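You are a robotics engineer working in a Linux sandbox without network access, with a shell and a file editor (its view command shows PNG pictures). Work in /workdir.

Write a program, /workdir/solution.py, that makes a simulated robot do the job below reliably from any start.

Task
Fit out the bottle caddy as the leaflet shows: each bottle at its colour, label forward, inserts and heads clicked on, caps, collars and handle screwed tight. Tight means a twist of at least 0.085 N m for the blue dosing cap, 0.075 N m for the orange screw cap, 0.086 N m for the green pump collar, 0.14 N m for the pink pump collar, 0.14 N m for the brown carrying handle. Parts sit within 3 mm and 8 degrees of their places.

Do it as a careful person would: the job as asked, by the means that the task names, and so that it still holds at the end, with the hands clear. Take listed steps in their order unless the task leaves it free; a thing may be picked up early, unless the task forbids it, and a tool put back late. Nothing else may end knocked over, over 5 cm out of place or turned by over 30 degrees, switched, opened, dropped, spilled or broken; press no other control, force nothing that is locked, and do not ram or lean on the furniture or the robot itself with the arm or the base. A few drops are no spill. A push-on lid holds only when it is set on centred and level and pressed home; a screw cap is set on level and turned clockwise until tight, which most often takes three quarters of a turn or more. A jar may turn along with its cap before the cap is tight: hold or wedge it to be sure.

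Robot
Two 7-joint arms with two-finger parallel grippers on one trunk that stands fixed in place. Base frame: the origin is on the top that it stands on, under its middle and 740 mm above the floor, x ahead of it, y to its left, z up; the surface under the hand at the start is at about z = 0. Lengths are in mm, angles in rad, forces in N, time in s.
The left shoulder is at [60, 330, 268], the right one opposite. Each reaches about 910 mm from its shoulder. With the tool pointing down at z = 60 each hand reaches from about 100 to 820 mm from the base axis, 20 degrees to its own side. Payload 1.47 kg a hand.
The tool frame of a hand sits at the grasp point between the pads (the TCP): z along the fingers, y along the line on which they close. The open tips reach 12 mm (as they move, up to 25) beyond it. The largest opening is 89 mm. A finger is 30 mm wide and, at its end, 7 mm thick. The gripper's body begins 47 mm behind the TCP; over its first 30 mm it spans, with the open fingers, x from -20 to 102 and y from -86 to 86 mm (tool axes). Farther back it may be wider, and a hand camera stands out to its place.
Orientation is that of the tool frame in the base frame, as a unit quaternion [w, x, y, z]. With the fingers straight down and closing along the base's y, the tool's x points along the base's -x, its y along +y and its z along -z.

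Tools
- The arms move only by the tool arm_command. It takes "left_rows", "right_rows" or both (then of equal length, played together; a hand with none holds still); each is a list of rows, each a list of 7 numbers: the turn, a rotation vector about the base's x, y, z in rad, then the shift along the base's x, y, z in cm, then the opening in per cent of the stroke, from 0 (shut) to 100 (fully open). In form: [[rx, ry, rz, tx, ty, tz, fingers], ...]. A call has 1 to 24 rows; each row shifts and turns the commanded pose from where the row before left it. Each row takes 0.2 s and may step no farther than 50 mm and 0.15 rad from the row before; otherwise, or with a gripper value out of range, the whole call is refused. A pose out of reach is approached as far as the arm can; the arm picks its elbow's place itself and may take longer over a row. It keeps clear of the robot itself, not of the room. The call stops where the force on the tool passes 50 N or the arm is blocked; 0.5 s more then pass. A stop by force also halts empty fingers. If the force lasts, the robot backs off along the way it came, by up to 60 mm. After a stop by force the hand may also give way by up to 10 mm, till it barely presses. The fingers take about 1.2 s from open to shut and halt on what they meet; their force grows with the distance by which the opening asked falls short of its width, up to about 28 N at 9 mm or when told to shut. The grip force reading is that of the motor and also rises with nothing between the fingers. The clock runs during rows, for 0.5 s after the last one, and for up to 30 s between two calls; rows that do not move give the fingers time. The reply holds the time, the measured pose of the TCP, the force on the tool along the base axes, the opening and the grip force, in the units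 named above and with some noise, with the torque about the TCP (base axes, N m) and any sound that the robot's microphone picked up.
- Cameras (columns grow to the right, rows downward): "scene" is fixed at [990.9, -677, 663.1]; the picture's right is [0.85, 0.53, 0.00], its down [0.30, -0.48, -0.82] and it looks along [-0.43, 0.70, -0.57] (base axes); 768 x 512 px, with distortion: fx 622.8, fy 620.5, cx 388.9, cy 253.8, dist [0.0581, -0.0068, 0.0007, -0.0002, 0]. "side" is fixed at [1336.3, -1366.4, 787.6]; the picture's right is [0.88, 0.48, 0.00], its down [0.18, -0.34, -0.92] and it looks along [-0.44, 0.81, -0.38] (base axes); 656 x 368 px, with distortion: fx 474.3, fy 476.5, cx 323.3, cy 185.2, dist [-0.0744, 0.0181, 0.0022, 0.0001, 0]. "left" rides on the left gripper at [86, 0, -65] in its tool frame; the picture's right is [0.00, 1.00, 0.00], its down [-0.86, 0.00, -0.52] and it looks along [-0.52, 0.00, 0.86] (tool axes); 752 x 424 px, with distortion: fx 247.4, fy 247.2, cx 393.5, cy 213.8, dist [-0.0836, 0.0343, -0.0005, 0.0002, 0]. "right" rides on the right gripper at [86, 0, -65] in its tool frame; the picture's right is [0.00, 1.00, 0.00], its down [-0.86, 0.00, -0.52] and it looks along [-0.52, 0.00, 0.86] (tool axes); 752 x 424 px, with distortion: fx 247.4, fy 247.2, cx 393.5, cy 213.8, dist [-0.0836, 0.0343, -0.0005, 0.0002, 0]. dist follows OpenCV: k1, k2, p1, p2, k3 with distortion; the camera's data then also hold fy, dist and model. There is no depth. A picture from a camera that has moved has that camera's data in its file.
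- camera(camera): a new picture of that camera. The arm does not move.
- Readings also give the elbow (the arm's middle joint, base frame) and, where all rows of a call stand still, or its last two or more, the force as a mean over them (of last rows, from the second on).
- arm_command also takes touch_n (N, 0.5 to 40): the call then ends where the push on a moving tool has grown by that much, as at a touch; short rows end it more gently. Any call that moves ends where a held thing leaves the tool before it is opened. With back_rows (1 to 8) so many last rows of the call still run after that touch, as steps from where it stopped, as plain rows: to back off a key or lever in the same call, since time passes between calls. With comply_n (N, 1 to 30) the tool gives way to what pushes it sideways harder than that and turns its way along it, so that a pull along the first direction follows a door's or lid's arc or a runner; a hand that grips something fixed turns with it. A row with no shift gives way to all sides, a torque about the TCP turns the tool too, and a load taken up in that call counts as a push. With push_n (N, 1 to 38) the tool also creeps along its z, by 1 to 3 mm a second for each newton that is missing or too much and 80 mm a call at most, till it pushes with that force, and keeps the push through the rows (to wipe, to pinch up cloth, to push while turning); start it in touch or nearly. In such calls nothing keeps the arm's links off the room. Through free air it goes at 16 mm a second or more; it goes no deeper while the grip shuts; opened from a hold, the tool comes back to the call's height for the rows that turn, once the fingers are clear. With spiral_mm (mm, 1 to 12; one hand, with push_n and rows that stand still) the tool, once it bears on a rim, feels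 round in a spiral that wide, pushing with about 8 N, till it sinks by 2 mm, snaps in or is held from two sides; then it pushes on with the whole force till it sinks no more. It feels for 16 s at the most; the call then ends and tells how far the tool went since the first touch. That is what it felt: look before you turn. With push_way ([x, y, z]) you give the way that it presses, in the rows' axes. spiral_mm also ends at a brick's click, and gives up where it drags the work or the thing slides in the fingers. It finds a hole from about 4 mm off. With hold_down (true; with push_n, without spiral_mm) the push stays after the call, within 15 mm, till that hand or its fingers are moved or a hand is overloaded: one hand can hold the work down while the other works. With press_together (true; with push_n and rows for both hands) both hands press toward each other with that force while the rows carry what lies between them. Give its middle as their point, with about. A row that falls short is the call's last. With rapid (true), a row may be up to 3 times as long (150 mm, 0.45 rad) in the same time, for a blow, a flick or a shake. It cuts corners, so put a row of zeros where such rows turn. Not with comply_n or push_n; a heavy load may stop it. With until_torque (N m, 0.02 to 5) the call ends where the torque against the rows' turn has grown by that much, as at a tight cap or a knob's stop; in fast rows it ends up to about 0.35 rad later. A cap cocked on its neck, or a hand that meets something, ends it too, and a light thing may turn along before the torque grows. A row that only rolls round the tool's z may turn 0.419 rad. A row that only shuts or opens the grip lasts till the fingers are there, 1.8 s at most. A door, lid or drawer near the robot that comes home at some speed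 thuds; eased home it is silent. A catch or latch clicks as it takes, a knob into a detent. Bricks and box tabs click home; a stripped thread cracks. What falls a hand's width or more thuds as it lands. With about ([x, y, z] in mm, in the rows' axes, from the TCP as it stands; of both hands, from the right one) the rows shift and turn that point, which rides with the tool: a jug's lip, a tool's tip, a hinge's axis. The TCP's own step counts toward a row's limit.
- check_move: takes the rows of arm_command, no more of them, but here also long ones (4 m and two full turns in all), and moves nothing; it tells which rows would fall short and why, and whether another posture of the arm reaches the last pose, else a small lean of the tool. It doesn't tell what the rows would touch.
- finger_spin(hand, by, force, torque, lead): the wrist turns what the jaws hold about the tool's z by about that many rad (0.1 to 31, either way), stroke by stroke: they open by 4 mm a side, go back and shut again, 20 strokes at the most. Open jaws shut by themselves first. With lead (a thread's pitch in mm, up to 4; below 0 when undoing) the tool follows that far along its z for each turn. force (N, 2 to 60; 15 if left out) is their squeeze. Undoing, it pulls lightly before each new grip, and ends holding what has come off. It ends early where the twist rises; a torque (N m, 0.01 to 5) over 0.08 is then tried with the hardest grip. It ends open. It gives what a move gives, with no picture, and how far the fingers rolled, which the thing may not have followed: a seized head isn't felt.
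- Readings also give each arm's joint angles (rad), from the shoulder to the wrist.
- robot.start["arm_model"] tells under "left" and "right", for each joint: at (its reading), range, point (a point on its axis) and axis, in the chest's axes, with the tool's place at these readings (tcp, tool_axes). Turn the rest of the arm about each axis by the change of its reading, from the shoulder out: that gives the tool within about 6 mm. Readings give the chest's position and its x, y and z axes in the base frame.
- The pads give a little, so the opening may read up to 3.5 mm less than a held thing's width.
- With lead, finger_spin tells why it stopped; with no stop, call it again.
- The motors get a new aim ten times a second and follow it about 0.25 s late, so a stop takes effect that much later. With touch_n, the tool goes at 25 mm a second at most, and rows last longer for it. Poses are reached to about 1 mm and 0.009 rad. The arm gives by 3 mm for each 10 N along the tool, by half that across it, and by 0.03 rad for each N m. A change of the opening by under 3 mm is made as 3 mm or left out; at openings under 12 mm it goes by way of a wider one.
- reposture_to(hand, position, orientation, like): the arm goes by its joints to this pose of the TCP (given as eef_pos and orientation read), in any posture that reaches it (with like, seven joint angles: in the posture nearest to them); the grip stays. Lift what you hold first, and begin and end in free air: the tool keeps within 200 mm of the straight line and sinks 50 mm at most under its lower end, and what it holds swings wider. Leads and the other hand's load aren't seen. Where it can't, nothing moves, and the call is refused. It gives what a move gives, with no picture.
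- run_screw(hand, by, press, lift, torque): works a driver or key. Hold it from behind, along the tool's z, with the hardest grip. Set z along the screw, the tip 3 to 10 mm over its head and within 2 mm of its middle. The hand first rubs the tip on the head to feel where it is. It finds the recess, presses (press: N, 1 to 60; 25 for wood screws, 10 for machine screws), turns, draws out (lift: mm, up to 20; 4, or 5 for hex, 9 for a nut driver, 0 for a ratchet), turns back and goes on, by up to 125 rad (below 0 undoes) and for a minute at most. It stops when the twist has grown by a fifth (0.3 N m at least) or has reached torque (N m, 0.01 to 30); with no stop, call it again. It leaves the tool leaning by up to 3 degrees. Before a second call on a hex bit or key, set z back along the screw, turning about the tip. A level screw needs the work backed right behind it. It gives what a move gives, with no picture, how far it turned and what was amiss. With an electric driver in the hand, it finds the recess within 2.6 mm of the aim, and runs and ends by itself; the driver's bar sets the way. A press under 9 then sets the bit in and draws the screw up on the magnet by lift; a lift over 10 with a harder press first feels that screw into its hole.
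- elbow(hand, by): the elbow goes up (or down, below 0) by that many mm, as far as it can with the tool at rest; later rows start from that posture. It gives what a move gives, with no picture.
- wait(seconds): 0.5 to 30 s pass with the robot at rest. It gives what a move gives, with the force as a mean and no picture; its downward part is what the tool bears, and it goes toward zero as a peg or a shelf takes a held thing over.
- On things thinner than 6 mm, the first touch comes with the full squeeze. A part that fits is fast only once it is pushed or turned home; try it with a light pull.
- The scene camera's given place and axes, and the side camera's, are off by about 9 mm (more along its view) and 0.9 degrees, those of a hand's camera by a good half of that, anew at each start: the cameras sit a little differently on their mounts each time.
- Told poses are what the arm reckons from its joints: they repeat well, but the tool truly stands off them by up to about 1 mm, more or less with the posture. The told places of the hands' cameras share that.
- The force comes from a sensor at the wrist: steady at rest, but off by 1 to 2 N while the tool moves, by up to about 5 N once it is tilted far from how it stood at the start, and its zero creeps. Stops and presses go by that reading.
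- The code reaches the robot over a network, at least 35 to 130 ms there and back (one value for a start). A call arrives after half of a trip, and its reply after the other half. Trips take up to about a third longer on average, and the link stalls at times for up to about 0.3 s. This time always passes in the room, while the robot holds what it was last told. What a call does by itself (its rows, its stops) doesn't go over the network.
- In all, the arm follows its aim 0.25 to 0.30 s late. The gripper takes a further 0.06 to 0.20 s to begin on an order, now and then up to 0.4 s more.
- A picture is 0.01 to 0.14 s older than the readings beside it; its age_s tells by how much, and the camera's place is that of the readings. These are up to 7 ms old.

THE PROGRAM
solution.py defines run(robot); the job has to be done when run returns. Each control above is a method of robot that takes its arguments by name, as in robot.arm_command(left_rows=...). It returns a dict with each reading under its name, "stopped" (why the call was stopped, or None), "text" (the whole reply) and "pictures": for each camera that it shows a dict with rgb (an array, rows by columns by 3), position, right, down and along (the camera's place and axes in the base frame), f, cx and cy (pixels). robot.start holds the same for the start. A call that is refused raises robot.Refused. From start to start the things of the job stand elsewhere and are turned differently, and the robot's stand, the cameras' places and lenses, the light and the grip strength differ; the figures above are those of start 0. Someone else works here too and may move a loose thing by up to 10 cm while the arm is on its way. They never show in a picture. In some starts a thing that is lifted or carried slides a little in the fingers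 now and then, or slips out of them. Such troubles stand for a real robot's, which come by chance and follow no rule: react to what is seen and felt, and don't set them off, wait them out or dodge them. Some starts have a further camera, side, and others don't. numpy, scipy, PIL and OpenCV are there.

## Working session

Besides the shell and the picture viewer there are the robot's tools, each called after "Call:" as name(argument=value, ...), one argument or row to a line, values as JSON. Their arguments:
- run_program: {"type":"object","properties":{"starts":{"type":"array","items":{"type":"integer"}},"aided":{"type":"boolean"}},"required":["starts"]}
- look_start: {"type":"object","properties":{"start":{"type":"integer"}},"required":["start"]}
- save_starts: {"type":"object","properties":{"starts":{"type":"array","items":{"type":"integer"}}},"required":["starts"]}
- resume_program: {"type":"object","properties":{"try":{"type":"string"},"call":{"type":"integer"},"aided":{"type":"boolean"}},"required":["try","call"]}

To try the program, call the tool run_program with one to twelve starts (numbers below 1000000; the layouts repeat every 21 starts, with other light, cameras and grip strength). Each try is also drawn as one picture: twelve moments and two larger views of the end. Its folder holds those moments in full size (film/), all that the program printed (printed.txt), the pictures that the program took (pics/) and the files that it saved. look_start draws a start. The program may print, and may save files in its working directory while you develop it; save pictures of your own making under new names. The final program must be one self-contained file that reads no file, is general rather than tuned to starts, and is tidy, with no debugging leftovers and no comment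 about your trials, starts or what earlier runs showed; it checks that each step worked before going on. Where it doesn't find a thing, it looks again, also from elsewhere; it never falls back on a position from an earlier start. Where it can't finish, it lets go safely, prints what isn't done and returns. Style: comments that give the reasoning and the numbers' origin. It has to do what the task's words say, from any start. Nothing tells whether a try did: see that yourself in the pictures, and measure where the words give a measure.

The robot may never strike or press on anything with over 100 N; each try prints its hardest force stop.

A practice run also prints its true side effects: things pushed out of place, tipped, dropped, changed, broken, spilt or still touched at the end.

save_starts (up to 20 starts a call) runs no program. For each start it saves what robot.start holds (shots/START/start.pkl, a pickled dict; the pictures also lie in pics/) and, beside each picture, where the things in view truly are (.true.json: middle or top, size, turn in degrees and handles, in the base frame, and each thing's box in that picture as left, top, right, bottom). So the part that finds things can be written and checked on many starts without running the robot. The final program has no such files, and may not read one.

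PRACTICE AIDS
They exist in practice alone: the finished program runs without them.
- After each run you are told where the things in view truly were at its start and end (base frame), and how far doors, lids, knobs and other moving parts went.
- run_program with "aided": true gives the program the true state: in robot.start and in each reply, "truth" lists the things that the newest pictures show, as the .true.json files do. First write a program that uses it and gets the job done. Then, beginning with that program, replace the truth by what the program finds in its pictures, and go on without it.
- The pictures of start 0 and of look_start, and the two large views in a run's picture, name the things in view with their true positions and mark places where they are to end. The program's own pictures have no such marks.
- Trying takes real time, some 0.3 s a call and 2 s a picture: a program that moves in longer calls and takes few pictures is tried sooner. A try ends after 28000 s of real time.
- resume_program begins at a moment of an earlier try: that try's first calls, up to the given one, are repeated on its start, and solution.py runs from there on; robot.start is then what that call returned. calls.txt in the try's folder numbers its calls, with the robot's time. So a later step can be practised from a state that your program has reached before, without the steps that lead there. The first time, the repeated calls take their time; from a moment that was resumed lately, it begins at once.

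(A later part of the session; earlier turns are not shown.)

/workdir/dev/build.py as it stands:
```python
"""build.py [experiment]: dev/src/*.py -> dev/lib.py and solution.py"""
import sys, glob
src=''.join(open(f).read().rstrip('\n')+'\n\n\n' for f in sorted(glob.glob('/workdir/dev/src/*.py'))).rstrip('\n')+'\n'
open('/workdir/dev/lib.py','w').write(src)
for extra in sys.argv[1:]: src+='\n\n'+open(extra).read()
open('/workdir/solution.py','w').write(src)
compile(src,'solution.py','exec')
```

```bash
cd /workdir/dev; python build.py; awk 'length>120' ../solution.py; python /tmp/unused.py; python mock.py 7 17 12; cp ../solution.py plain_051.py; md5sum ../solution.py; diff plain_041.py plain_051.py; free -m; df -h /workdir | tail -1
```

```text
def run 2317
7 t1535 cpu30 24 252 1198 j1 0.21 j7 2.74  blue insert t25 r tool15>28 w30 room20; pink pump t83 l tool27>56 w34 room20; green head t92 l tool35>33 w19 room20; brown handle t84 r tool55>29 w16 room20
17 t1579 cpu32 20 262 1232 j1 0.25 j7 2.78  blue bottle t91 r tool55>36 w45 room20; blue insert t26 r tool15>29 w30 room20; pink pump t83 l tool27>56 w34 room20; green head t90 l tool15>51 w19 room6; brown handle t91 l tool35>56 w16 room15
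12 t1500 cpu27 17 252 1176 j1 0.20 j7 2.75  blue insert t69 l tool0>39 w30 room20; pink pump t84 l tool27>57 w34 room20; pink head t90 l tool15>39 w38 room20; brown handle t88 r tool42>46 w16 room14
98914367e97535e7234de0af5e04e332  ../solution.py
709,710c709,710
< def balance_white(hand, views):
<     """Most of what a camera sees of the table and the board is grey."""
---
> def set_up_camera(hand, views):
>     """Balances white on the table and the board, which are mostly grey, and finds the mount roughly."""
712c712
<     hand.balance = np.ones(3)
---
>     hand.balance, hand.mount = np.ones(3), NOMINAL_MOUNT
714a715
>     hand.mount = NOMINAL_MOUNT.shifted(Fingers(views).rough_shift())
719c720
<     at known heights. A mount is told to within about 6 mm and half a degree."""
---
>     at known heights. A mount is off its nominal pose by about 6 mm and half a degree."""
722,724d722
<     for hand, outline in zip(hands, fingers):
<         if hand.mount is NOMINAL_MOUNT:
<             hand.mount = NOMINAL_MOUNT.shifted(outline.rough_shift())
736,737c734,735
<             told = np.r_[NOMINAL_MOUNT.p - hand.mount.p, rotvec(NOMINAL_MOUNT.R @ hand.mount.R.T)]
<             pull[6 * h:6 * h + 6] += prior[:6] * told
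---
>             nominal = np.r_[NOMINAL_MOUNT.p - hand.mount.p, rotvec(NOMINAL_MOUNT.R @ hand.mount.R.T)]
>             pull[6 * h:6 * h + 6] += prior[:6] * nominal
930c928
< # The camera's told place and axes (right, down, along) in the tool frame.
---
> # The camera's place and axes (right, down, along) in the tool frame, as the robot's description has them.
940a939,943
> def camera_pose(picture):
>     axes = np.column_stack([picture["right"], picture["down"], picture["along"]])
>     return Pose(turn(rotvec(axes)), picture["position"])
> 
> 
1018c1021,1022
<         self.mount = NOMINAL_MOUNT     # until it is calibrated
---
>         self.told = NOMINAL_MOUNT      # the camera's pose in the tool frame by its own data
>         self.mount = NOMINAL_MOUNT     # and as calibrated
1027c1031
<         self.note_offset(link.robot.start["pictures"][name])
---
>         self.first_told = self.read_pose.inverse()(link.robot.start["pictures"][name]["position"])
1061a1066,1069
>     def picture(self):
>         self.rest(1)     # a picture may be 0.14 s old, and the arm comes to rest late
>         return self.link.call("camera", camera=self.name)["pictures"][self.name]
> 
1064,1066c1072
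<         axes = np.column_stack([picture["right"], picture["down"], picture["along"]])
<         tool = Pose(turn(rotvec(axes)), picture["position"]) @ NOMINAL_MOUNT.inverse()
<         read = self.read_pose
---
>         tool, read = camera_pose(picture) @ self.told.inverse(), self.read_pose
1069a1076,1085
>     def note_told_mount(self):
>         """A camera's data may put it millimetres from its nominal place. The parked tool is half a turn
>         from how it starts, so most of the readings' offset cancels in the mean of both; 1 mm may remain."""
>         picture = self.picture()
>         shift = (self.first_told + self.read_pose.inverse()(picture["position"])) / 2 - NOMINAL_MOUNT.p
>         if norm(shift) > 1.2:
>             self.told = NOMINAL_MOUNT.shifted(shift)
>         self.note_offset(picture)
>         self.aim = self.pose
> 
1071,1072c1087
<         self.rest(1)     # a picture may be 0.14 s old, and the arm comes to rest late
<         picture = self.link.call("camera", camera=self.name)["pictures"][self.name]
---
>         picture = self.picture()
1493c1508
<             balance_white(hand, [view for view in views if view.hand is hand])
---
>             set_up_camera(hand, [view for view in views if view.hand is hand])
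1622c1637,1639
<             if terrain.floor_gap(tips([[15, 0, 0], [-15, 0, 0]])) < FLOOR_GAP:
---
>             # A thin part leaves no height to spare, so a grip that is a little too low is raised.
>             lacking = FLOOR_GAP + 0.1 - terrain.floor_gap(tips([[15, 0, 0], [-15, 0, 0]]))
>             if lacking > 2:
1623a1641
>             tips = tips.shifted(Z * max(0.0, lacking))
2142a2161
>             hand.note_told_mount()
2157a2177,2185
>     def find_everything(self):
>         for _ in range(ATTEMPTS):
>             try:
>                 self.unfold()
>                 return self.world.read_survey(self.survey())
>             except Trouble as trouble:
>                 print(f"survey: {trouble}")
>         raise Trouble("the table could not be surveyed")
> 
2271,2272c2299
<         self.unfold()
<         world.read_survey(self.survey())
---
>         self.find_everything()
               total        used        free      shared  buff/cache   available
Mem:            3984         406        3445          13         413        3578
Swap:              0           0           0
/dev/vda        252G   12G   70G  15% /
```

Call:
run_program(
  starts=[153,500002,157,158,159,161,162,163,164,165],
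)

```text
start 153: the program ran to its end; ended at 1691 s after 1140 calls; force stops 0; side effects: none; picture: runs/051_start153/film.png
truly, at the start (base frame, mm): wooden bottle caddy middle [425.0, -70.0, 33.0], turned 90.0 degrees; blue bottle middle [385.0, -314.0, 58.0], turned -47.0 degrees; green bottle middle [500.0, -285.0, 58.0], turned 90.0 degrees; orange bottle middle [472.0, -416.0, 58.0], turned -111.0 degrees; pink bottle middle [342.0, -233.0, 58.0], turned 175.0 degrees; thin spray pump middle [400.0, 145.0, 71.0], turned 90.0 degrees; thick foam pump middle [604.0, 230.0, 20.0], turned 3.0 degrees; pale blue pour spout middle [507.0, -232.0, 19.0], turned 91.0 degrees; blue dosing cap middle [567.0, -457.0, 24.0], turned -69.0 degrees; pale orange dropper plug middle [524.0, -62.0, 17.0], turned 51.0 degrees; orange screw cap middle [590.0, -212.0, 22.0], turned 90.0 degrees; green pump collar middle [602.0, 65.0, 17.0], turned -14.0 degrees; green spray head middle [559.0, 227.0, 17.0], turned -40.0 degrees; pink pump collar middle [476.0, 165.0, 17.0], turned 118.0 degrees; pink foam head middle [483.0, 225.0, 17.0], turned -5.0 degrees; brown carrying handle middle [636.0, 14.0, 18.0], turned 67.0 degrees
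truly, at the end (base frame, mm): wooden bottle caddy middle [425.0, -69.0, 33.0], turned 89.0 degrees; blue bottle middle [423.0, -189.0, 66.0], turned 90.0 degrees; green bottle middle [424.0, -119.0, 66.0], turned 90.0 degrees; orange bottle middle [425.0, -19.0, 66.0], turned 90.0 degrees; pink bottle middle [427.0, 51.0, 66.0], turned 89.0 degrees; thin spray pump middle [423.0, -120.0, 84.0], turned 79.0 degrees; thick foam pump middle [426.0, 51.0, 83.0], turned -24.0 degrees; pale blue pour spout middle [423.0, -189.0, 119.0], turned 91.0 degrees; blue dosing cap middle [423.0, -189.0, 119.0], turned -33.0 degrees; pale orange dropper plug middle [425.0, -19.0, 117.0], turned 66.0 degrees; orange screw cap middle [425.0, -19.0, 117.0], turned 121.0 degrees; green pump collar middle [424.0, -119.0, 112.0], turned -19.0 degrees; green spray head middle [425.0, -119.0, 140.0], turned 90.0 degrees; pink pump collar middle [427.0, 51.0, 112.0], turned 26.0 degrees; pink foam head middle [432.0, 51.0, 139.0], turned 93.0 degrees; brown carrying handle middle [425.0, -69.0, 122.0], turned -143.0 degrees
The caddy is fitted out.

start 500002: the program ran to its end; ended at 2248 s after 1498 calls; force stops 0; side effects: none; picture: runs/051_start500002/film.png
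truly, at the start (base frame, mm): wooden bottle caddy middle [425.0, 30.0, 33.0], turned 90.0 degrees; blue bottle middle [405.0, -315.0, 58.0], turned 105.0 degrees; green bottle middle [467.0, -175.0, 58.0], turned -65.0 degrees; orange bottle middle [555.0, -419.0, 22.0], turned -149.0 degrees; pink bottle middle [384.0, -186.0, 58.0], turned -41.0 degrees; thin spray pump middle [400.0, 245.0, 71.0], turned 90.0 degrees; thick foam pump middle [628.0, 387.0, 22.0], turned 116.0 degrees; pale blue pour spout middle [662.0, -58.0, 14.0], turned -44.0 degrees; blue dosing cap middle [600.0, -272.0, 24.0], turned 78.0 degrees; pale orange dropper plug middle [546.0, 66.0, 17.0], turned 83.0 degrees; orange screw cap middle [575.0, -120.0, 22.0], turned -112.0 degrees; green pump collar middle [571.0, 225.0, 17.0], turned 23.0 degrees; green spray head middle [549.0, 390.0, 17.0], turned -107.0 degrees; pink pump collar middle [464.0, 268.0, 17.0], turned 5.0 degrees; pink foam head middle [528.0, 296.0, 17.0], turned -111.0 degrees; brown carrying handle middle [616.0, 105.0, 18.0], turned -76.0 degrees
truly, at the end (base frame, mm): wooden bottle caddy middle [425.0, 30.0, 33.0], turned 90.0 degrees; blue bottle middle [425.0, -90.0, 66.0], turned 91.0 degrees; green bottle middle [425.0, -20.0, 66.0], turned 85.0 degrees; orange bottle middle [426.0, 80.0, 66.0], turned 90.0 degrees; pink bottle middle [426.0, 150.0, 66.0], turned 90.0 degrees; thin spray pump middle [425.0, -20.0, 83.0], turned 41.0 degrees; thick foam pump middle [426.0, 150.0, 83.0], turned 81.0 degrees; pale blue pour spout middle [425.0, -90.0, 119.0], turned 74.0 degrees; blue dosing cap middle [425.0, -90.0, 119.0], turned 116.0 degrees; pale orange dropper plug middle [426.0, 80.0, 117.0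], turned 143.0 degrees; orange screw cap middle [426.0, 80.0, 117.0], turned -96.0 degrees; green pump collar middle [425.0, -20.0, 112.0], turned 10.0 degrees; green spray head middle [426.0, -20.0, 140.0], turned 90.0 degrees; pink pump collar middle [426.0, 150.0, 112.0], turned -32.0 degrees; pink foam head middle [432.0, 150.0, 139.0], turned 90.0 degrees; brown carrying handle middle [425.0, 30.0, 122.0], turned -143.0 degrees
orange bottle: the right arm fell short of its aim
orange bottle: the right arm fell short of its aim
green head: the green head is not home
The caddy is fitted out.

start 157: the program ran to its end; ended at 1951 s after 1317 calls; force stops 0; side effects: none; picture: runs/051_start157/film.png
truly, at the start (base frame, mm): wooden bottle caddy middle [423.0, -71.0, 33.0], turned 91.0 degrees; blue bottle middle [252.0, -343.0, 22.0], turned -93.0 degrees; green bottle middle [470.0, -289.0, 58.0], turned 151.0 degrees; orange bottle middle [518.0, -375.0, 58.0], turned 74.0 degrees; pink bottle middle [368.0, -273.0, 58.0], turned -22.0 degrees; thin spray pump middle [395.0, 143.0, 71.0], turned 91.0 degrees; thick foam pump middle [460.0, 398.0, 13.0], turned -126.0 degrees; pale blue pour spout middle [656.0, -73.0, 15.0], turned 110.0 degrees; blue dosing cap middle [602.0, -311.0, 24.0], turned -155.0 degrees; pale orange dropper plug middle [536.0, -201.0, 17.0], turned 145.0 degrees; orange screw cap middle [568.0, -101.0, 22.0], turned -170.0 degrees; green pump collar middle [559.0, 151.0, 17.0], turned 85.0 degrees; green spray head middle [640.0, 281.0, 17.0], turned 76.0 degrees; pink pump collar middle [534.0, 84.0, 17.0], turned 159.0 degrees; pink foam head middle [476.0, 255.0, 17.0], turned -136.0 degrees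; brown carrying handle middle [602.0, 5.0, 20.0], turned 55.0 degrees
truly, at the end (base frame, mm): wooden bottle caddy middle [423.0, -71.0, 33.0], turned 91.0 degrees; blue bottle middle [425.0, -191.0, 66.0], turned 92.0 degrees; green bottle middle [424.0, -121.0, 66.0], turned 93.0 degrees; orange bottle middle [422.0, -21.0, 66.0], turned 92.0 degrees; pink bottle middle [421.0, 49.0, 66.0], turned 91.0 degrees; thin spray pump middle [423.0, -121.0, 84.0], turned 67.0 degrees; thick foam pump middle [421.0, 49.0, 83.0], turned -15.0 degrees; pale blue pour spout middle [425.0, -191.0, 119.0], turned -155.0 degrees; blue dosing cap middle [425.0, -191.0, 119.0], turned -137.0 degrees; pale orange dropper plug middle [422.0, -21.0, 117.0], turned 176.0 degrees; orange screw cap middle [422.0, -21.0, 117.0], turned -140.0 degrees; green pump collar middle [424.0, -121.0, 112.0], turned 107.0 degrees; green spray head middle [425.0, -121.0, 139.0], turned 92.0 degrees; pink pump collar middle [421.0, 49.0, 112.0], turned 133.0 degrees; pink foam head middle [427.0, 49.0, 139.0], turned 90.0 degrees; brown carrying handle middle [423.0, -71.0, 122.0], turned 141.0 degrees
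The caddy is fitted out.

start 158: the program ran to its end; ended at 1721 s after 1143 calls; force stops 0; side effects: none; picture: runs/051_start158/film.png
truly, at the start (base frame, mm): wooden bottle caddy middle [425.0, -70.0, 33.0], turned 90.0 degrees; blue bottle middle [385.0, -378.0, 58.0], turned -159.0 degrees; green bottle middle [509.0, -243.0, 58.0], turned 160.0 degrees; orange bottle middle [474.0, -391.0, 58.0], turned 78.0 degrees; pink bottle middle [424.0, -264.0, 58.0], turned -86.0 degrees; thin spray pump middle [400.0, 145.0, 71.0], turned 90.0 degrees; thick foam pump middle [449.0, 314.0, 20.0], turned -17.0 degrees; pale blue pour spout middle [629.0, -404.0, 19.0], turned 179.0 degrees; blue dosing cap middle [561.0, -395.0, 24.0], turned 71.0 degrees; pale orange dropper plug middle [505.0, -15.0, 17.0], turned 84.0 degrees; orange screw cap middle [542.0, -149.0, 22.0], turned 7.0 degrees; green pump collar middle [589.0, 76.0, 17.0], turned -34.0 degrees; green spray head middle [613.0, 241.0, 17.0], turned 150.0 degrees; pink pump collar middle [468.0, 174.0, 17.0], turned 9.0 degrees; pink foam head middle [523.0, 272.0, 17.0], turned 62.0 degrees; brown carrying handle middle [575.0, 25.0, 84.0], turned 90.0 degrees
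truly, at the end (base frame, mm): wooden bottle caddy middle [426.0, -70.0, 33.0], turned 90.0 degrees; blue bottle middle [425.0, -190.0, 66.0], turned 91.0 degrees; green bottle middle [426.0, -120.0, 66.0], turned 91.0 degrees; orange bottle middle [426.0, -20.0, 66.0], turned 92.0 degrees; pink bottle middle [425.0, 50.0, 66.0], turned 90.0 degrees; thin spray pump middle [425.0, -120.0, 83.0], turned 47.0 degrees; thick foam pump middle [425.0, 51.0, 83.0], turned -38.0 degrees; pale blue pour spout middle [425.0, -190.0, 119.0], turned -162.0 degrees; blue dosing cap middle [425.0, -190.0, 119.0], turned 98.0 degrees; pale orange dropper plug middle [426.0, -20.0, 117.0], turned 133.0 degrees; orange screw cap middle [426.0, -20.0, 117.0], turned 36.0 degrees; green pump collar middle [426.0, -120.0, 112.0], turned -16.0 degrees; green spray head middle [427.0, -120.0, 140.0], turned 91.0 degrees; pink pump collar middle [425.0, 50.0, 112.0], turned -30.0 degrees; pink foam head middle [431.0, 51.0, 140.0], turned 91.0 degrees; brown carrying handle middle [426.0, -70.0, 122.0], turned 71.0 degrees
The caddy is fitted out.

start 159: the program ran to its end; ended at 2025 s after 1377 calls; force stops 0; side effects: none; picture: runs/051_start159/film.png
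truly, at the start (base frame, mm): wooden bottle caddy middle [421.0, -63.0, 33.0], turned 92.0 degrees; blue bottle middle [490.0, -437.0, 58.0], turned 135.0 degrees; green bottle middle [502.0, -276.0, 58.0], turned 92.0 degrees; orange bottle middle [504.0, -361.0, 58.0], turned 92.0 degrees; pink bottle middle [402.0, -261.0, 58.0], turned 60.0 degrees; thin spray pump middle [390.0, 151.0, 71.0], turned 92.0 degrees; thick foam pump middle [472.0, 225.0, 20.0], turned 87.0 degrees; pale blue pour spout middle [660.0, 4.0, 15.0], turned -105.0 degrees; blue dosing cap middle [594.0, -345.0, 24.0], turned 92.0 degrees; pale orange dropper plug middle [516.0, -35.0, 17.0], turned 11.0 degrees; orange screw cap middle [537.0, -138.0, 22.0], turned -154.0 degrees; green pump collar middle [554.0, 138.0, 17.0], turned 155.0 degrees; green spray head middle [635.0, 283.0, 17.0], turned 54.0 degrees; pink pump collar middle [495.0, 154.0, 17.0], turned 92.0 degrees; pink foam head middle [466.0, 348.0, 12.0], turned -175.0 degrees; brown carrying handle middle [522.0, 15.0, 22.0], turned -156.0 degrees
truly, at the end (base frame, mm): wooden bottle caddy middle [422.0, -62.0, 33.0], turned 91.0 degrees; blue bottle middle [424.0, -182.0, 66.0], turned 93.0 degrees; green bottle middle [423.0, -113.0, 66.0], turned 91.0 degrees; orange bottle middle [420.0, -12.0, 66.0], turned 92.0 degrees; pink bottle middle [418.0, 58.0, 66.0], turned 92.0 degrees; thin spray pump middle [423.0, -113.0, 83.0], turned 65.0 degrees; thick foam pump middle [419.0, 58.0, 83.0], turned -17.0 degrees; pale blue pour spout middle [424.0, -182.0, 119.0], turned -132.0 degrees; blue dosing cap middle [424.0, -182.0, 119.0], turned 113.0 degrees; pale orange dropper plug middle [420.0, -12.0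, 117.0], turned 25.0 degrees; orange screw cap middle [420.0, -12.0, 117.0], turned -132.0 degrees; green pump collar middle [423.0, -113.0, 112.0], turned -179.0 degrees; green spray head middle [424.0, -112.0, 139.0], turned 95.0 degrees; pink pump collar middle [418.0, 58.0, 112.0], turned 93.0 degrees; pink foam head middle [425.0, 59.0, 140.0], turned 92.0 degrees; brown carrying handle middle [422.0, -62.0, 122.0], turned -39.0 degrees
green head: the green head is not home
pink head: the pink head is not where it was
The caddy is fitted out.

start 161: the program ran to its end; ended at 1968 s after 1390 calls; force stops 0; side effects: none; picture: runs/051_start161/film.png
truly, at the start (base frame, mm): wooden bottle caddy middle [425.0, -70.0, 33.0], turned 90.0 degrees; blue bottle middle [340.0, -408.0, 58.0], turned -81.0 degrees; green bottle middle [510.0, -266.0, 58.0], turned 148.0 degrees; orange bottle middle [476.0, -370.0, 58.0], turned -42.0 degrees; pink bottle middle [400.0, -285.0, 58.0], turned 90.0 degrees; thin spray pump middle [400.0, 145.0, 71.0], turned 90.0 degrees; thick foam pump middle [498.0, 244.0, 20.0], turned 6.0 degrees; pale blue pour spout middle [659.0, -195.0, 15.0], turned -100.0 degrees; blue dosing cap middle [590.0, -357.0, 24.0], turned 90.0 degrees; pale orange dropper plug middle [535.0, -152.0, 17.0], turned -114.0 degrees; orange screw cap middle [590.0, -212.0, 22.0], turned 90.0 degrees; green pump collar middle [658.0, 159.0, 14.0], turned -69.0 degrees; green spray head middle [611.0, 235.0, 17.0], turned 178.0 degrees; pink pump collar middle [479.0, 131.0, 17.0], turned 51.0 degrees; pink foam head middle [505.0, 323.0, 17.0], turned 5.0 degrees; brown carrying handle middle [529.0, 2.0, 22.0],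 turned 126.0 degrees
truly, at the end (base frame, mm): wooden bottle caddy middle [425.0, -70.0, 33.0], turned 90.0 degrees; blue bottle middle [424.0, -190.0, 66.0], turned 90.0 degrees; green bottle middle [424.0, -120.0, 66.0], turned 91.0 degrees; orange bottle middle [425.0, -20.0, 66.0], turned 90.0 degrees; pink bottle middle [426.0, 50.0, 66.0], turned 90.0 degrees; thin spray pump middle [424.0, -121.0, 83.0], turned 47.0 degrees; thick foam pump middle [426.0, 50.0, 83.0], turned 10.0 degrees; pale blue pour spout middle [424.0, -190.0, 119.0], turned -15.0 degrees; blue dosing cap middle [424.0, -190.0, 119.0], turned 126.0 degrees; pale orange dropper plug middle [425.0, -20.0, 117.0], turned -83.0 degrees; orange screw cap middle [425.0, -20.0, 117.0], turned 132.0 degrees; green pump collar middle [424.0, -120.0, 112.0], turned -14.0 degrees; green spray head middle [425.0, -121.0, 139.0], turned 89.0 degrees; pink pump collar middle [426.0, 50.0, 112.0], turned -15.0 degrees; pink foam head middle [432.0, 50.0, 139.0], turned 91.0 degrees; brown carrying handle middle [425.0, -70.0, 122.0], turned 132.0 degrees
blue cap: the blue cap is not where it was
The caddy is fitted out.

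start 162: the program ran to its end; ended at 2002 s after 1375 calls; force stops 0; side effects: none; picture: runs/051_start162/film.png
truly, at the start (base frame, mm): wooden bottle caddy middle [438.0, 13.0, 33.0], turned 79.0 degrees; blue bottle middle [332.0, -414.0, 22.0], turned -25.0 degrees; green bottle middle [500.0, -185.0, 58.0], turned 90.0 degrees; orange bottle middle [458.0, -340.0, 58.0], turned -1.0 degrees; pink bottle middle [400.0, -185.0, 58.0], turned 90.0 degrees; thin spray pump middle [400.0, 245.0, 71.0], turned 90.0 degrees; thick foam pump middle [430.0, 316.0, 26.0], turned -46.0 degrees; pale blue pour spout middle [658.0, -1.0, 15.0], turned 110.0 degrees; blue dosing cap middle [609.0, -313.0, 24.0], turned -19.0 degrees; pale orange dropper plug middle [564.0, 72.0, 17.0], turned 90.0 degrees; orange screw cap middle [551.0, -112.0, 22.0], turned 12.0 degrees; green pump collar middle [637.0, 250.0, 17.0], turned 167.0 degrees; green spray head middle [537.0, 341.0, 17.0], turned 85.0 degrees; pink pump collar middle [511.0, 262.0, 17.0], turned -110.0 degrees; pink foam head middle [485.0, 327.0, 17.0], turned 8.0 degrees; brown carrying handle middle [639.0, 93.0, 19.0], turned 5.0 degrees
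truly, at the end (base frame, mm): wooden bottle caddy middle [436.0, 14.0, 33.0], turned 80.0 degrees; blue bottle middle [414.0, -104.0, 66.0], turned 81.0 degrees; green bottle middle [427.0, -35.0, 66.0], turned 80.0 degrees; orange bottle middle [445.0, 63.0, 66.0], turned 82.0 degrees; pink bottle middle [458.0, 132.0, 66.0], turned 80.0 degrees; thin spray pump middle [427.0, -35.0, 84.0], turned 71.0 degrees; thick foam pump middle [457.0, 132.0, 83.0], turned 90.0 degrees; pale blue pour spout middle [414.0, -104.0, 119.0], turned 0.0 degrees; blue dosing cap middle [414.0, -104.0, 119.0], turned 16.0 degrees; pale orange dropper plug middle [445.0, 63.0, 117.0], turned 81.0 degrees; orange screw cap middle [445.0, 63.0, 117.0], turned 44.0 degrees; green pump collar middle [427.0, -35.0, 112.0], turned -179.0 degrees; green spray head middle [428.0, -35.0, 139.0], turned 81.0 degrees; pink pump collar middle [458.0, 132.0, 112.0], turned -142.0 degrees; pink foam head middle [463.0, 131.0, 139.0], turned 79.0 degrees; brown carrying handle middle [436.0, 14.0, 122.0], turned 88.0 degrees
The caddy is fitted out.

start 163: the program ran to its end; ended at 1701 s after 1184 calls; force stops 0; side effects: none; picture: runs/051_start163/film.png
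truly, at the start (base frame, mm): wooden bottle caddy middle [423.0, -62.0, 33.0], turned 92.0 degrees; blue bottle middle [358.0, -412.0, 58.0], turned -51.0 degrees; green bottle middle [504.0, -275.0, 58.0], turned 92.0 degrees; orange bottle middle [469.0, -351.0, 58.0], turned -171.0 degrees; pink bottle middle [404.0, -278.0, 58.0], turned 92.0 degrees; thin spray pump middle [392.0, 152.0, 71.0], turned 92.0 degrees; thick foam pump middle [448.0, 220.0, 20.0], turned -173.0 degrees; pale blue pour spout middle [646.0, -118.0, 19.0], turned 135.0 degrees; blue dosing cap middle [577.0, -355.0, 24.0], turned 85.0 degrees; pale orange dropper plug middle [577.0, -86.0, 17.0], turned 16.0 degrees; orange screw cap middle [536.0, -149.0, 22.0], turned -97.0 degrees; green pump collar middle [624.0, 111.0, 17.0], turned -154.0 degrees; green spray head middle [593.0, 293.0, 17.0], turned 24.0 degrees; pink pump collar middle [497.0, 155.0, 17.0], turned 92.0 degrees; pink foam head middle [500.0, 259.0, 17.0], turned -131.0 degrees; brown carrying handle middle [552.0, 12.0, 22.0], turned 52.0 degrees
truly, at the end (base frame, mm): wooden bottle caddy middle [423.0, -61.0, 33.0], turned 91.0 degrees; blue bottle middle [426.0, -181.0, 66.0], turned 93.0 degrees; green bottle middle [425.0, -111.0, 66.0], turned 92.0 degrees; orange bottle middle [421.0, -11.0, 66.0], turned 93.0 degrees; pink bottle middle [420.0, 59.0, 66.0], turned 92.0 degrees; thin spray pump middle [424.0, -111.0, 84.0], turned 28.0 degrees; thick foam pump middle [420.0, 59.0, 83.0], turned -29.0 degrees; pale blue pour spout middle [426.0, -181.0, 119.0], turned 134.0 degrees; blue dosing cap middle [426.0, -181.0, 119.0], turned 108.0 degrees; pale orange dropper plug middle [421.0, -11.0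, 117.0], turned 34.0 degrees; orange screw cap middle [421.0, -11.0, 117.0], turned -79.0 degrees; green pump collar middle [425.0, -111.0, 112.0], turned -139.0 degrees; green spray head middle [426.0, -110.0, 140.0], turned 94.0 degrees; pink pump collar middle [420.0, 59.0, 112.0], turned 67.0 degrees; pink foam head middle [426.0, 60.0, 139.0], turned 91.0 degrees; brown carrying handle middle [423.0, -61.0, 122.0], turned -157.0 degrees
The caddy is fitted out.

start 164: the program ran to its end; ended at 1895 s after 1306 calls; force stops 0; side effects: none; picture: runs/051_start164/film.png
truly, at the start (base frame, mm): wooden bottle caddy middle [425.0, 30.0, 33.0], turned 90.0 degrees; blue bottle middle [415.0, -415.0, 22.0], turned -26.0 degrees; green bottle middle [509.0, -160.0, 58.0], turned 4.0 degrees; orange bottle middle [479.0, -271.0, 58.0], turned 148.0 degrees; pink bottle middle [412.0, -167.0, 58.0], turned 0.0 degrees; thin spray pump middle [400.0, 245.0, 71.0], turned 90.0 degrees; thick foam pump middle [633.0, 374.0, 21.0], turned -106.0 degrees; pale blue pour spout middle [661.0, -291.0, 14.0], turned 152.0 degrees; blue dosing cap middle [554.0, -264.0, 24.0], turned -152.0 degrees; pale orange dropper plug middle [500.0, -24.0, 17.0], turned -134.0 degrees; orange screw cap middle [579.0, -23.0, 22.0], turned 137.0 degrees; green pump collar middle [623.0, 237.0, 17.0], turned 150.0 degrees; green spray head middle [595.0, 446.0, 7.0], turned 177.0 degrees; pink pump collar middle [538.0, 263.0, 17.0], turned -60.0 degrees; pink foam head middle [487.0, 352.0, 17.0], turned -62.0 degrees; brown carrying handle middle [631.0, 116.0, 18.0], turned -34.0 degrees
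truly, at the end (base frame, mm): wooden bottle caddy middle [427.0, 30.0, 33.0], turned 90.0 degrees; blue bottle middle [426.0, -90.0, 66.0], turned 91.0 degrees; green bottle middle [426.0, -20.0, 66.0], turned 90.0 degrees; orange bottle middle [427.0, 80.0, 66.0], turned 91.0 degrees; pink bottle middle [427.0, 150.0, 66.0], turned 90.0 degrees; thin spray pump middle [426.0, -20.0, 84.0], turned 62.0 degrees; thick foam pump middle [427.0, 150.0, 83.0], turned -79.0 degrees; pale blue pour spout middle [426.0, -90.0, 119.0], turned -90.0 degrees; blue dosing cap middle [426.0, -90.0, 119.0], turned -122.0 degrees; pale orange dropper plug middle [427.0, 80.0, 117.0], turned -102.0 degrees; orange screw cap middle [427.0, 80.0, 117.0], turned 156.0 degrees; green pump collar middle [426.0, -20.0, 112.0], turned 146.0 degrees; green spray head middle [427.0, -20.0, 140.0], turned 91.0 degrees; pink pump collar middle [427.0, 150.0, 112.0], turned -90.0 degrees; pink foam head middle [433.0, 150.0, 140.0], turned 89.0 degrees; brown carrying handle middle [427.0, 30.0, 122.0], turned 87.0 degrees
green collar: the green collar is not where it was
The caddy is fitted out.

start 165: the program ran to its end; ended at 1800 s after 1220 calls; force stops 0; side effects: none; picture: runs/051_start165/film.png
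truly, at the start (base frame, mm): wooden bottle caddy middle [389.0, 7.0, 33.0], turned 81.0 degrees; blue bottle middle [462.0, -336.0, 58.0], turned -15.0 degrees; green bottle middle [519.0, -139.0, 58.0], turned 41.0 degrees; orange bottle middle [478.0, -254.0, 58.0], turned 113.0 degrees; pink bottle middle [352.0, -200.0, 58.0], turned -172.0 degrees; thin spray pump middle [400.0, 245.0, 71.0], turned 90.0 degrees; thick foam pump middle [563.0, 429.0, 21.0], turned 34.0 degrees; pale blue pour spout middle [658.0, -173.0, 15.0], turned 86.0 degrees; blue dosing cap middle [607.0, -275.0, 24.0], turned 141.0 degrees; pale orange dropper plug middle [507.0, 84.0, 17.0], turned 26.0 degrees; orange screw cap middle [536.0, -43.0, 22.0], turned -34.0 degrees; green pump collar middle [601.0, 212.0, 17.0], turned -108.0 degrees; green spray head middle [637.0, 301.0, 17.0], turned 85.0 degrees; pink pump collar middle [511.0, 152.0, 17.0], turned -168.0 degrees; pink foam head middle [511.0, 325.0, 17.0], turned 90.0 degrees; brown carrying handle middle [631.0, 129.0, 18.0], turned -127.0 degrees
truly, at the end (base frame, mm): wooden bottle caddy middle [389.0, 7.0, 33.0], turned 81.0 degrees; blue bottle middle [370.0, -111.0, 66.0], turned 82.0 degrees; green bottle middle [381.0, -42.0, 66.0], turned 82.0 degrees; orange bottle middle [396.0, 57.0, 66.0], turned 82.0 degrees; pink bottle middle [408.0, 126.0, 66.0], turned 82.0 degrees; thin spray pump middle [381.0, -42.0, 83.0], turned 39.0 degrees; thick foam pump middle [408.0, 126.0, 83.0], turned -50.0 degrees; pale blue pour spout middle [370.0, -111.0, 119.0], turned -169.0 degrees; blue dosing cap middle [370.0, -111.0, 119.0], turned -175.0 degrees; pale orange dropper plug middle [396.0, 57.0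, 117.0], turned 16.0 degrees; orange screw cap middle [396.0, 57.0, 117.0], turned -11.0 degrees; green pump collar middle [381.0, -42.0, 112.0], turned 179.0 degrees; green spray head middle [382.0, -42.0, 139.0], turned 81.0 degrees; pink pump collar middle [408.0, 126.0, 112.0], turned 177.0 degrees; pink foam head middle [414.0, 125.0, 140.0], turned 80.0 degrees; brown carrying handle middle [389.0, 7.0, 122.0], turned 87.0 degrees
The caddy is fitted out.
```

```bash
cd /workdir; md5sum solution.py dev/plain_051.py; awk '$2<520' runs/051_start500002/calls.txt | awk '{printf "%s:%s:%s ", $1,int($2),substr($4,1,3)}' | fold -w 200 | tail -22; python dev/sheet.py 051_start500002 240 620 8 235
```

```text
98914367e97535e7234de0af5e04e332  solution.py
98914367e97535e7234de0af5e04e332  dev/plain_051.py
1:1:arm 2:4:rep 3:5:arm 4:6:arm 5:6:cam 6:7:arm 7:13:arm 8:13:arm 9:14:cam 10:15:arm 11:15:arm 12:21:arm 13:21:arm 14:22:cam 15:25:arm 16:26:arm 17:26:cam 18:29:arm 19:30:arm 20:30:cam 21:31:arm 22:34
:rep 23:35:arm 24:35:arm 25:36:cam 26:38:arm 27:39:arm 28:39:cam 29:42:arm 30:43:arm 31:43:cam 32:46:arm 33:47:arm 34:47:cam 35:50:arm 36:51:arm 37:51:cam 38:52:arm 39:56:rep 40:56:arm 41:57:arm 42:63
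:arm 43:63:arm 44:64:cam 45:67:arm 46:68:arm 47:68:cam 48:71:arm 49:72:arm 50:72:cam 51:73:arm 52:76:rep 53:76:arm 54:77:arm 55:77:cam 56:80:arm 57:81:arm 58:81:cam 59:84:arm 60:85:arm 61:85:cam 62:88
:arm 63:89:arm 64:89:cam 65:92:arm 66:93:arm 67:93:cam 68:124:arm 69:127:rep 70:128:arm 71:133:arm 72:133:arm 73:134:cam 74:137:arm 75:138:arm 76:138:cam 77:141:arm 78:142:arm 79:142:cam 80:145:arm 81
:146:arm 82:146:cam 83:152:arm 84:153:arm 85:153:cam 86:156:arm 87:156:arm 88:157:cam 89:158:arm 90:159:arm 91:159:cam 92:160:arm 93:162:arm 94:164:arm 95:165:arm 96:165:cam 97:167:arm 98:168:arm 99:1
68:cam 100:169:arm 101:172:arm 102:173:arm 103:173:cam 104:174:arm 105:175:arm 106:175:cam 107:176:arm 108:178:arm 109:178:arm 110:179:arm 111:179:cam 112:181:arm 113:183:arm 114:185:arm 115:187:arm 1
16:188:arm 117:189:arm 118:191:arm 119:193:arm 120:194:arm 121:199:arm 122:204:arm 123:206:arm 124:207:arm 125:208:arm 126:209:arm 127:210:arm 128:212:arm 129:213:arm 130:214:arm 131:214:cam 132:216:a
rm 133:216:arm 134:217:cam 135:218:arm 136:219:arm 137:219:cam 138:223:arm 139:224:arm 140:224:cam 141:227:arm 142:228:arm 143:228:cam 144:232:arm 145:232:arm 146:233:cam 147:236:arm 148:237:arm 149:2
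37:cam 150:242:arm 151:243:arm 152:243:cam 153:245:arm 154:245:arm 155:246:cam 156:247:arm 157:248:arm 158:248:cam 159:249:arm 160:251:arm 161:253:arm 162:254:arm 163:254:cam 164:256:arm 165:257:arm 1
66:257:cam 167:258:arm 168:263:arm 169:264:arm 170:264:cam 171:266:arm 172:267:arm 173:267:cam 174:268:arm 175:269:arm 176:270:arm 177:271:arm 178:271:cam 179:273:arm 180:274:arm 181:276:arm 182:278:a
rm 183:283:arm 184:289:arm 185:290:arm 186:291:arm 187:292:arm 188:293:arm 189:294:arm 190:300:arm 191:300:arm 192:301:cam 193:302:arm 194:303:arm 195:303:cam 196:305:arm 197:305:arm 198:306:cam 199:3
10:arm 200:311:arm 201:311:cam 202:314:arm 203:315:arm 204:315:cam 205:318:arm 206:319:arm 207:319:cam 208:322:arm 209:323:arm 210:323:cam 211:329:arm 212:329:arm 213:330:cam 214:332:arm 215:333:arm 2
16:333:cam 217:334:arm 218:335:arm 219:335:cam 220:336:arm 221:339:arm 222:340:arm 223:341:arm 224:341:cam 225:344:arm 226:344:arm 227:345:cam 228:346:arm 229:351:arm 230:352:arm 231:352:cam 232:353:a
rm 233:354:arm 234:354:cam 235:355:arm 236:357:arm 237:357:arm 238:358:arm 239:358:cam 240:360:arm 241:362:arm 242:364:arm 243:365:arm 244:371:arm 245:376:arm 246:377:arm 247:378:arm 248:379:arm 249:3
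80:arm 250:382:arm 251:387:arm 252:388:arm 253:388:cam 254:390:arm 255:391:arm 256:391:cam 257:392:arm 258:393:arm 259:393:cam 260:395:arm 261:398:rep 262:400:arm 263:401:arm 264:401:cam 265:404:arm 2
66:405:arm 267:405:cam 268:406:arm 269:409:rep 270:410:arm 271:411:arm 272:411:cam 273:414:arm 274:415:arm 275:415:cam 276:426:arm 277:427:arm 278:427:cam 279:429:arm 280:430:arm 281:430:cam 282:431:a
rm 283:432:arm 284:432:cam 285:433:arm 286:435:arm 287:437:arm 288:437:arm 289:438:cam 290:440:arm 291:441:arm 292:441:cam 293:442:arm 294:445:arm 295:447:arm 296:447:arm 297:449:arm 298:450:arm 299:4
55:arm 300:459:arm 301:460:arm 302:461:arm 303:463:arm 304:466:arm 305:467:arm 306:467:cam 307:471:arm 308:471:arm 309:472:cam 310:475:arm 311:476:arm 312:476:cam 313:479:arm 314:480:arm 315:480:cam 3
16:492:arm 317:493:rep 318:494:arm 319:495:arm 320:495:cam 321:498:arm 322:499:arm 323:499:cam 324:503:arm 325:503:arm 326:504:cam 327:507:arm 328:508:arm 329:508:cam 330:517:arm 331:518:arm 332:518:c
am 64
```

```bash
cd /workdir; md5sum solution.py dev/plain_051.py; wc -l solution.py; ls
```

```text
98914367e97535e7234de0af5e04e332  solution.py
98914367e97535e7234de0af5e04e332  dev/plain_051.py
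2324 solution.py
dev
pics
runs
shots
solution.py
start0
view
```

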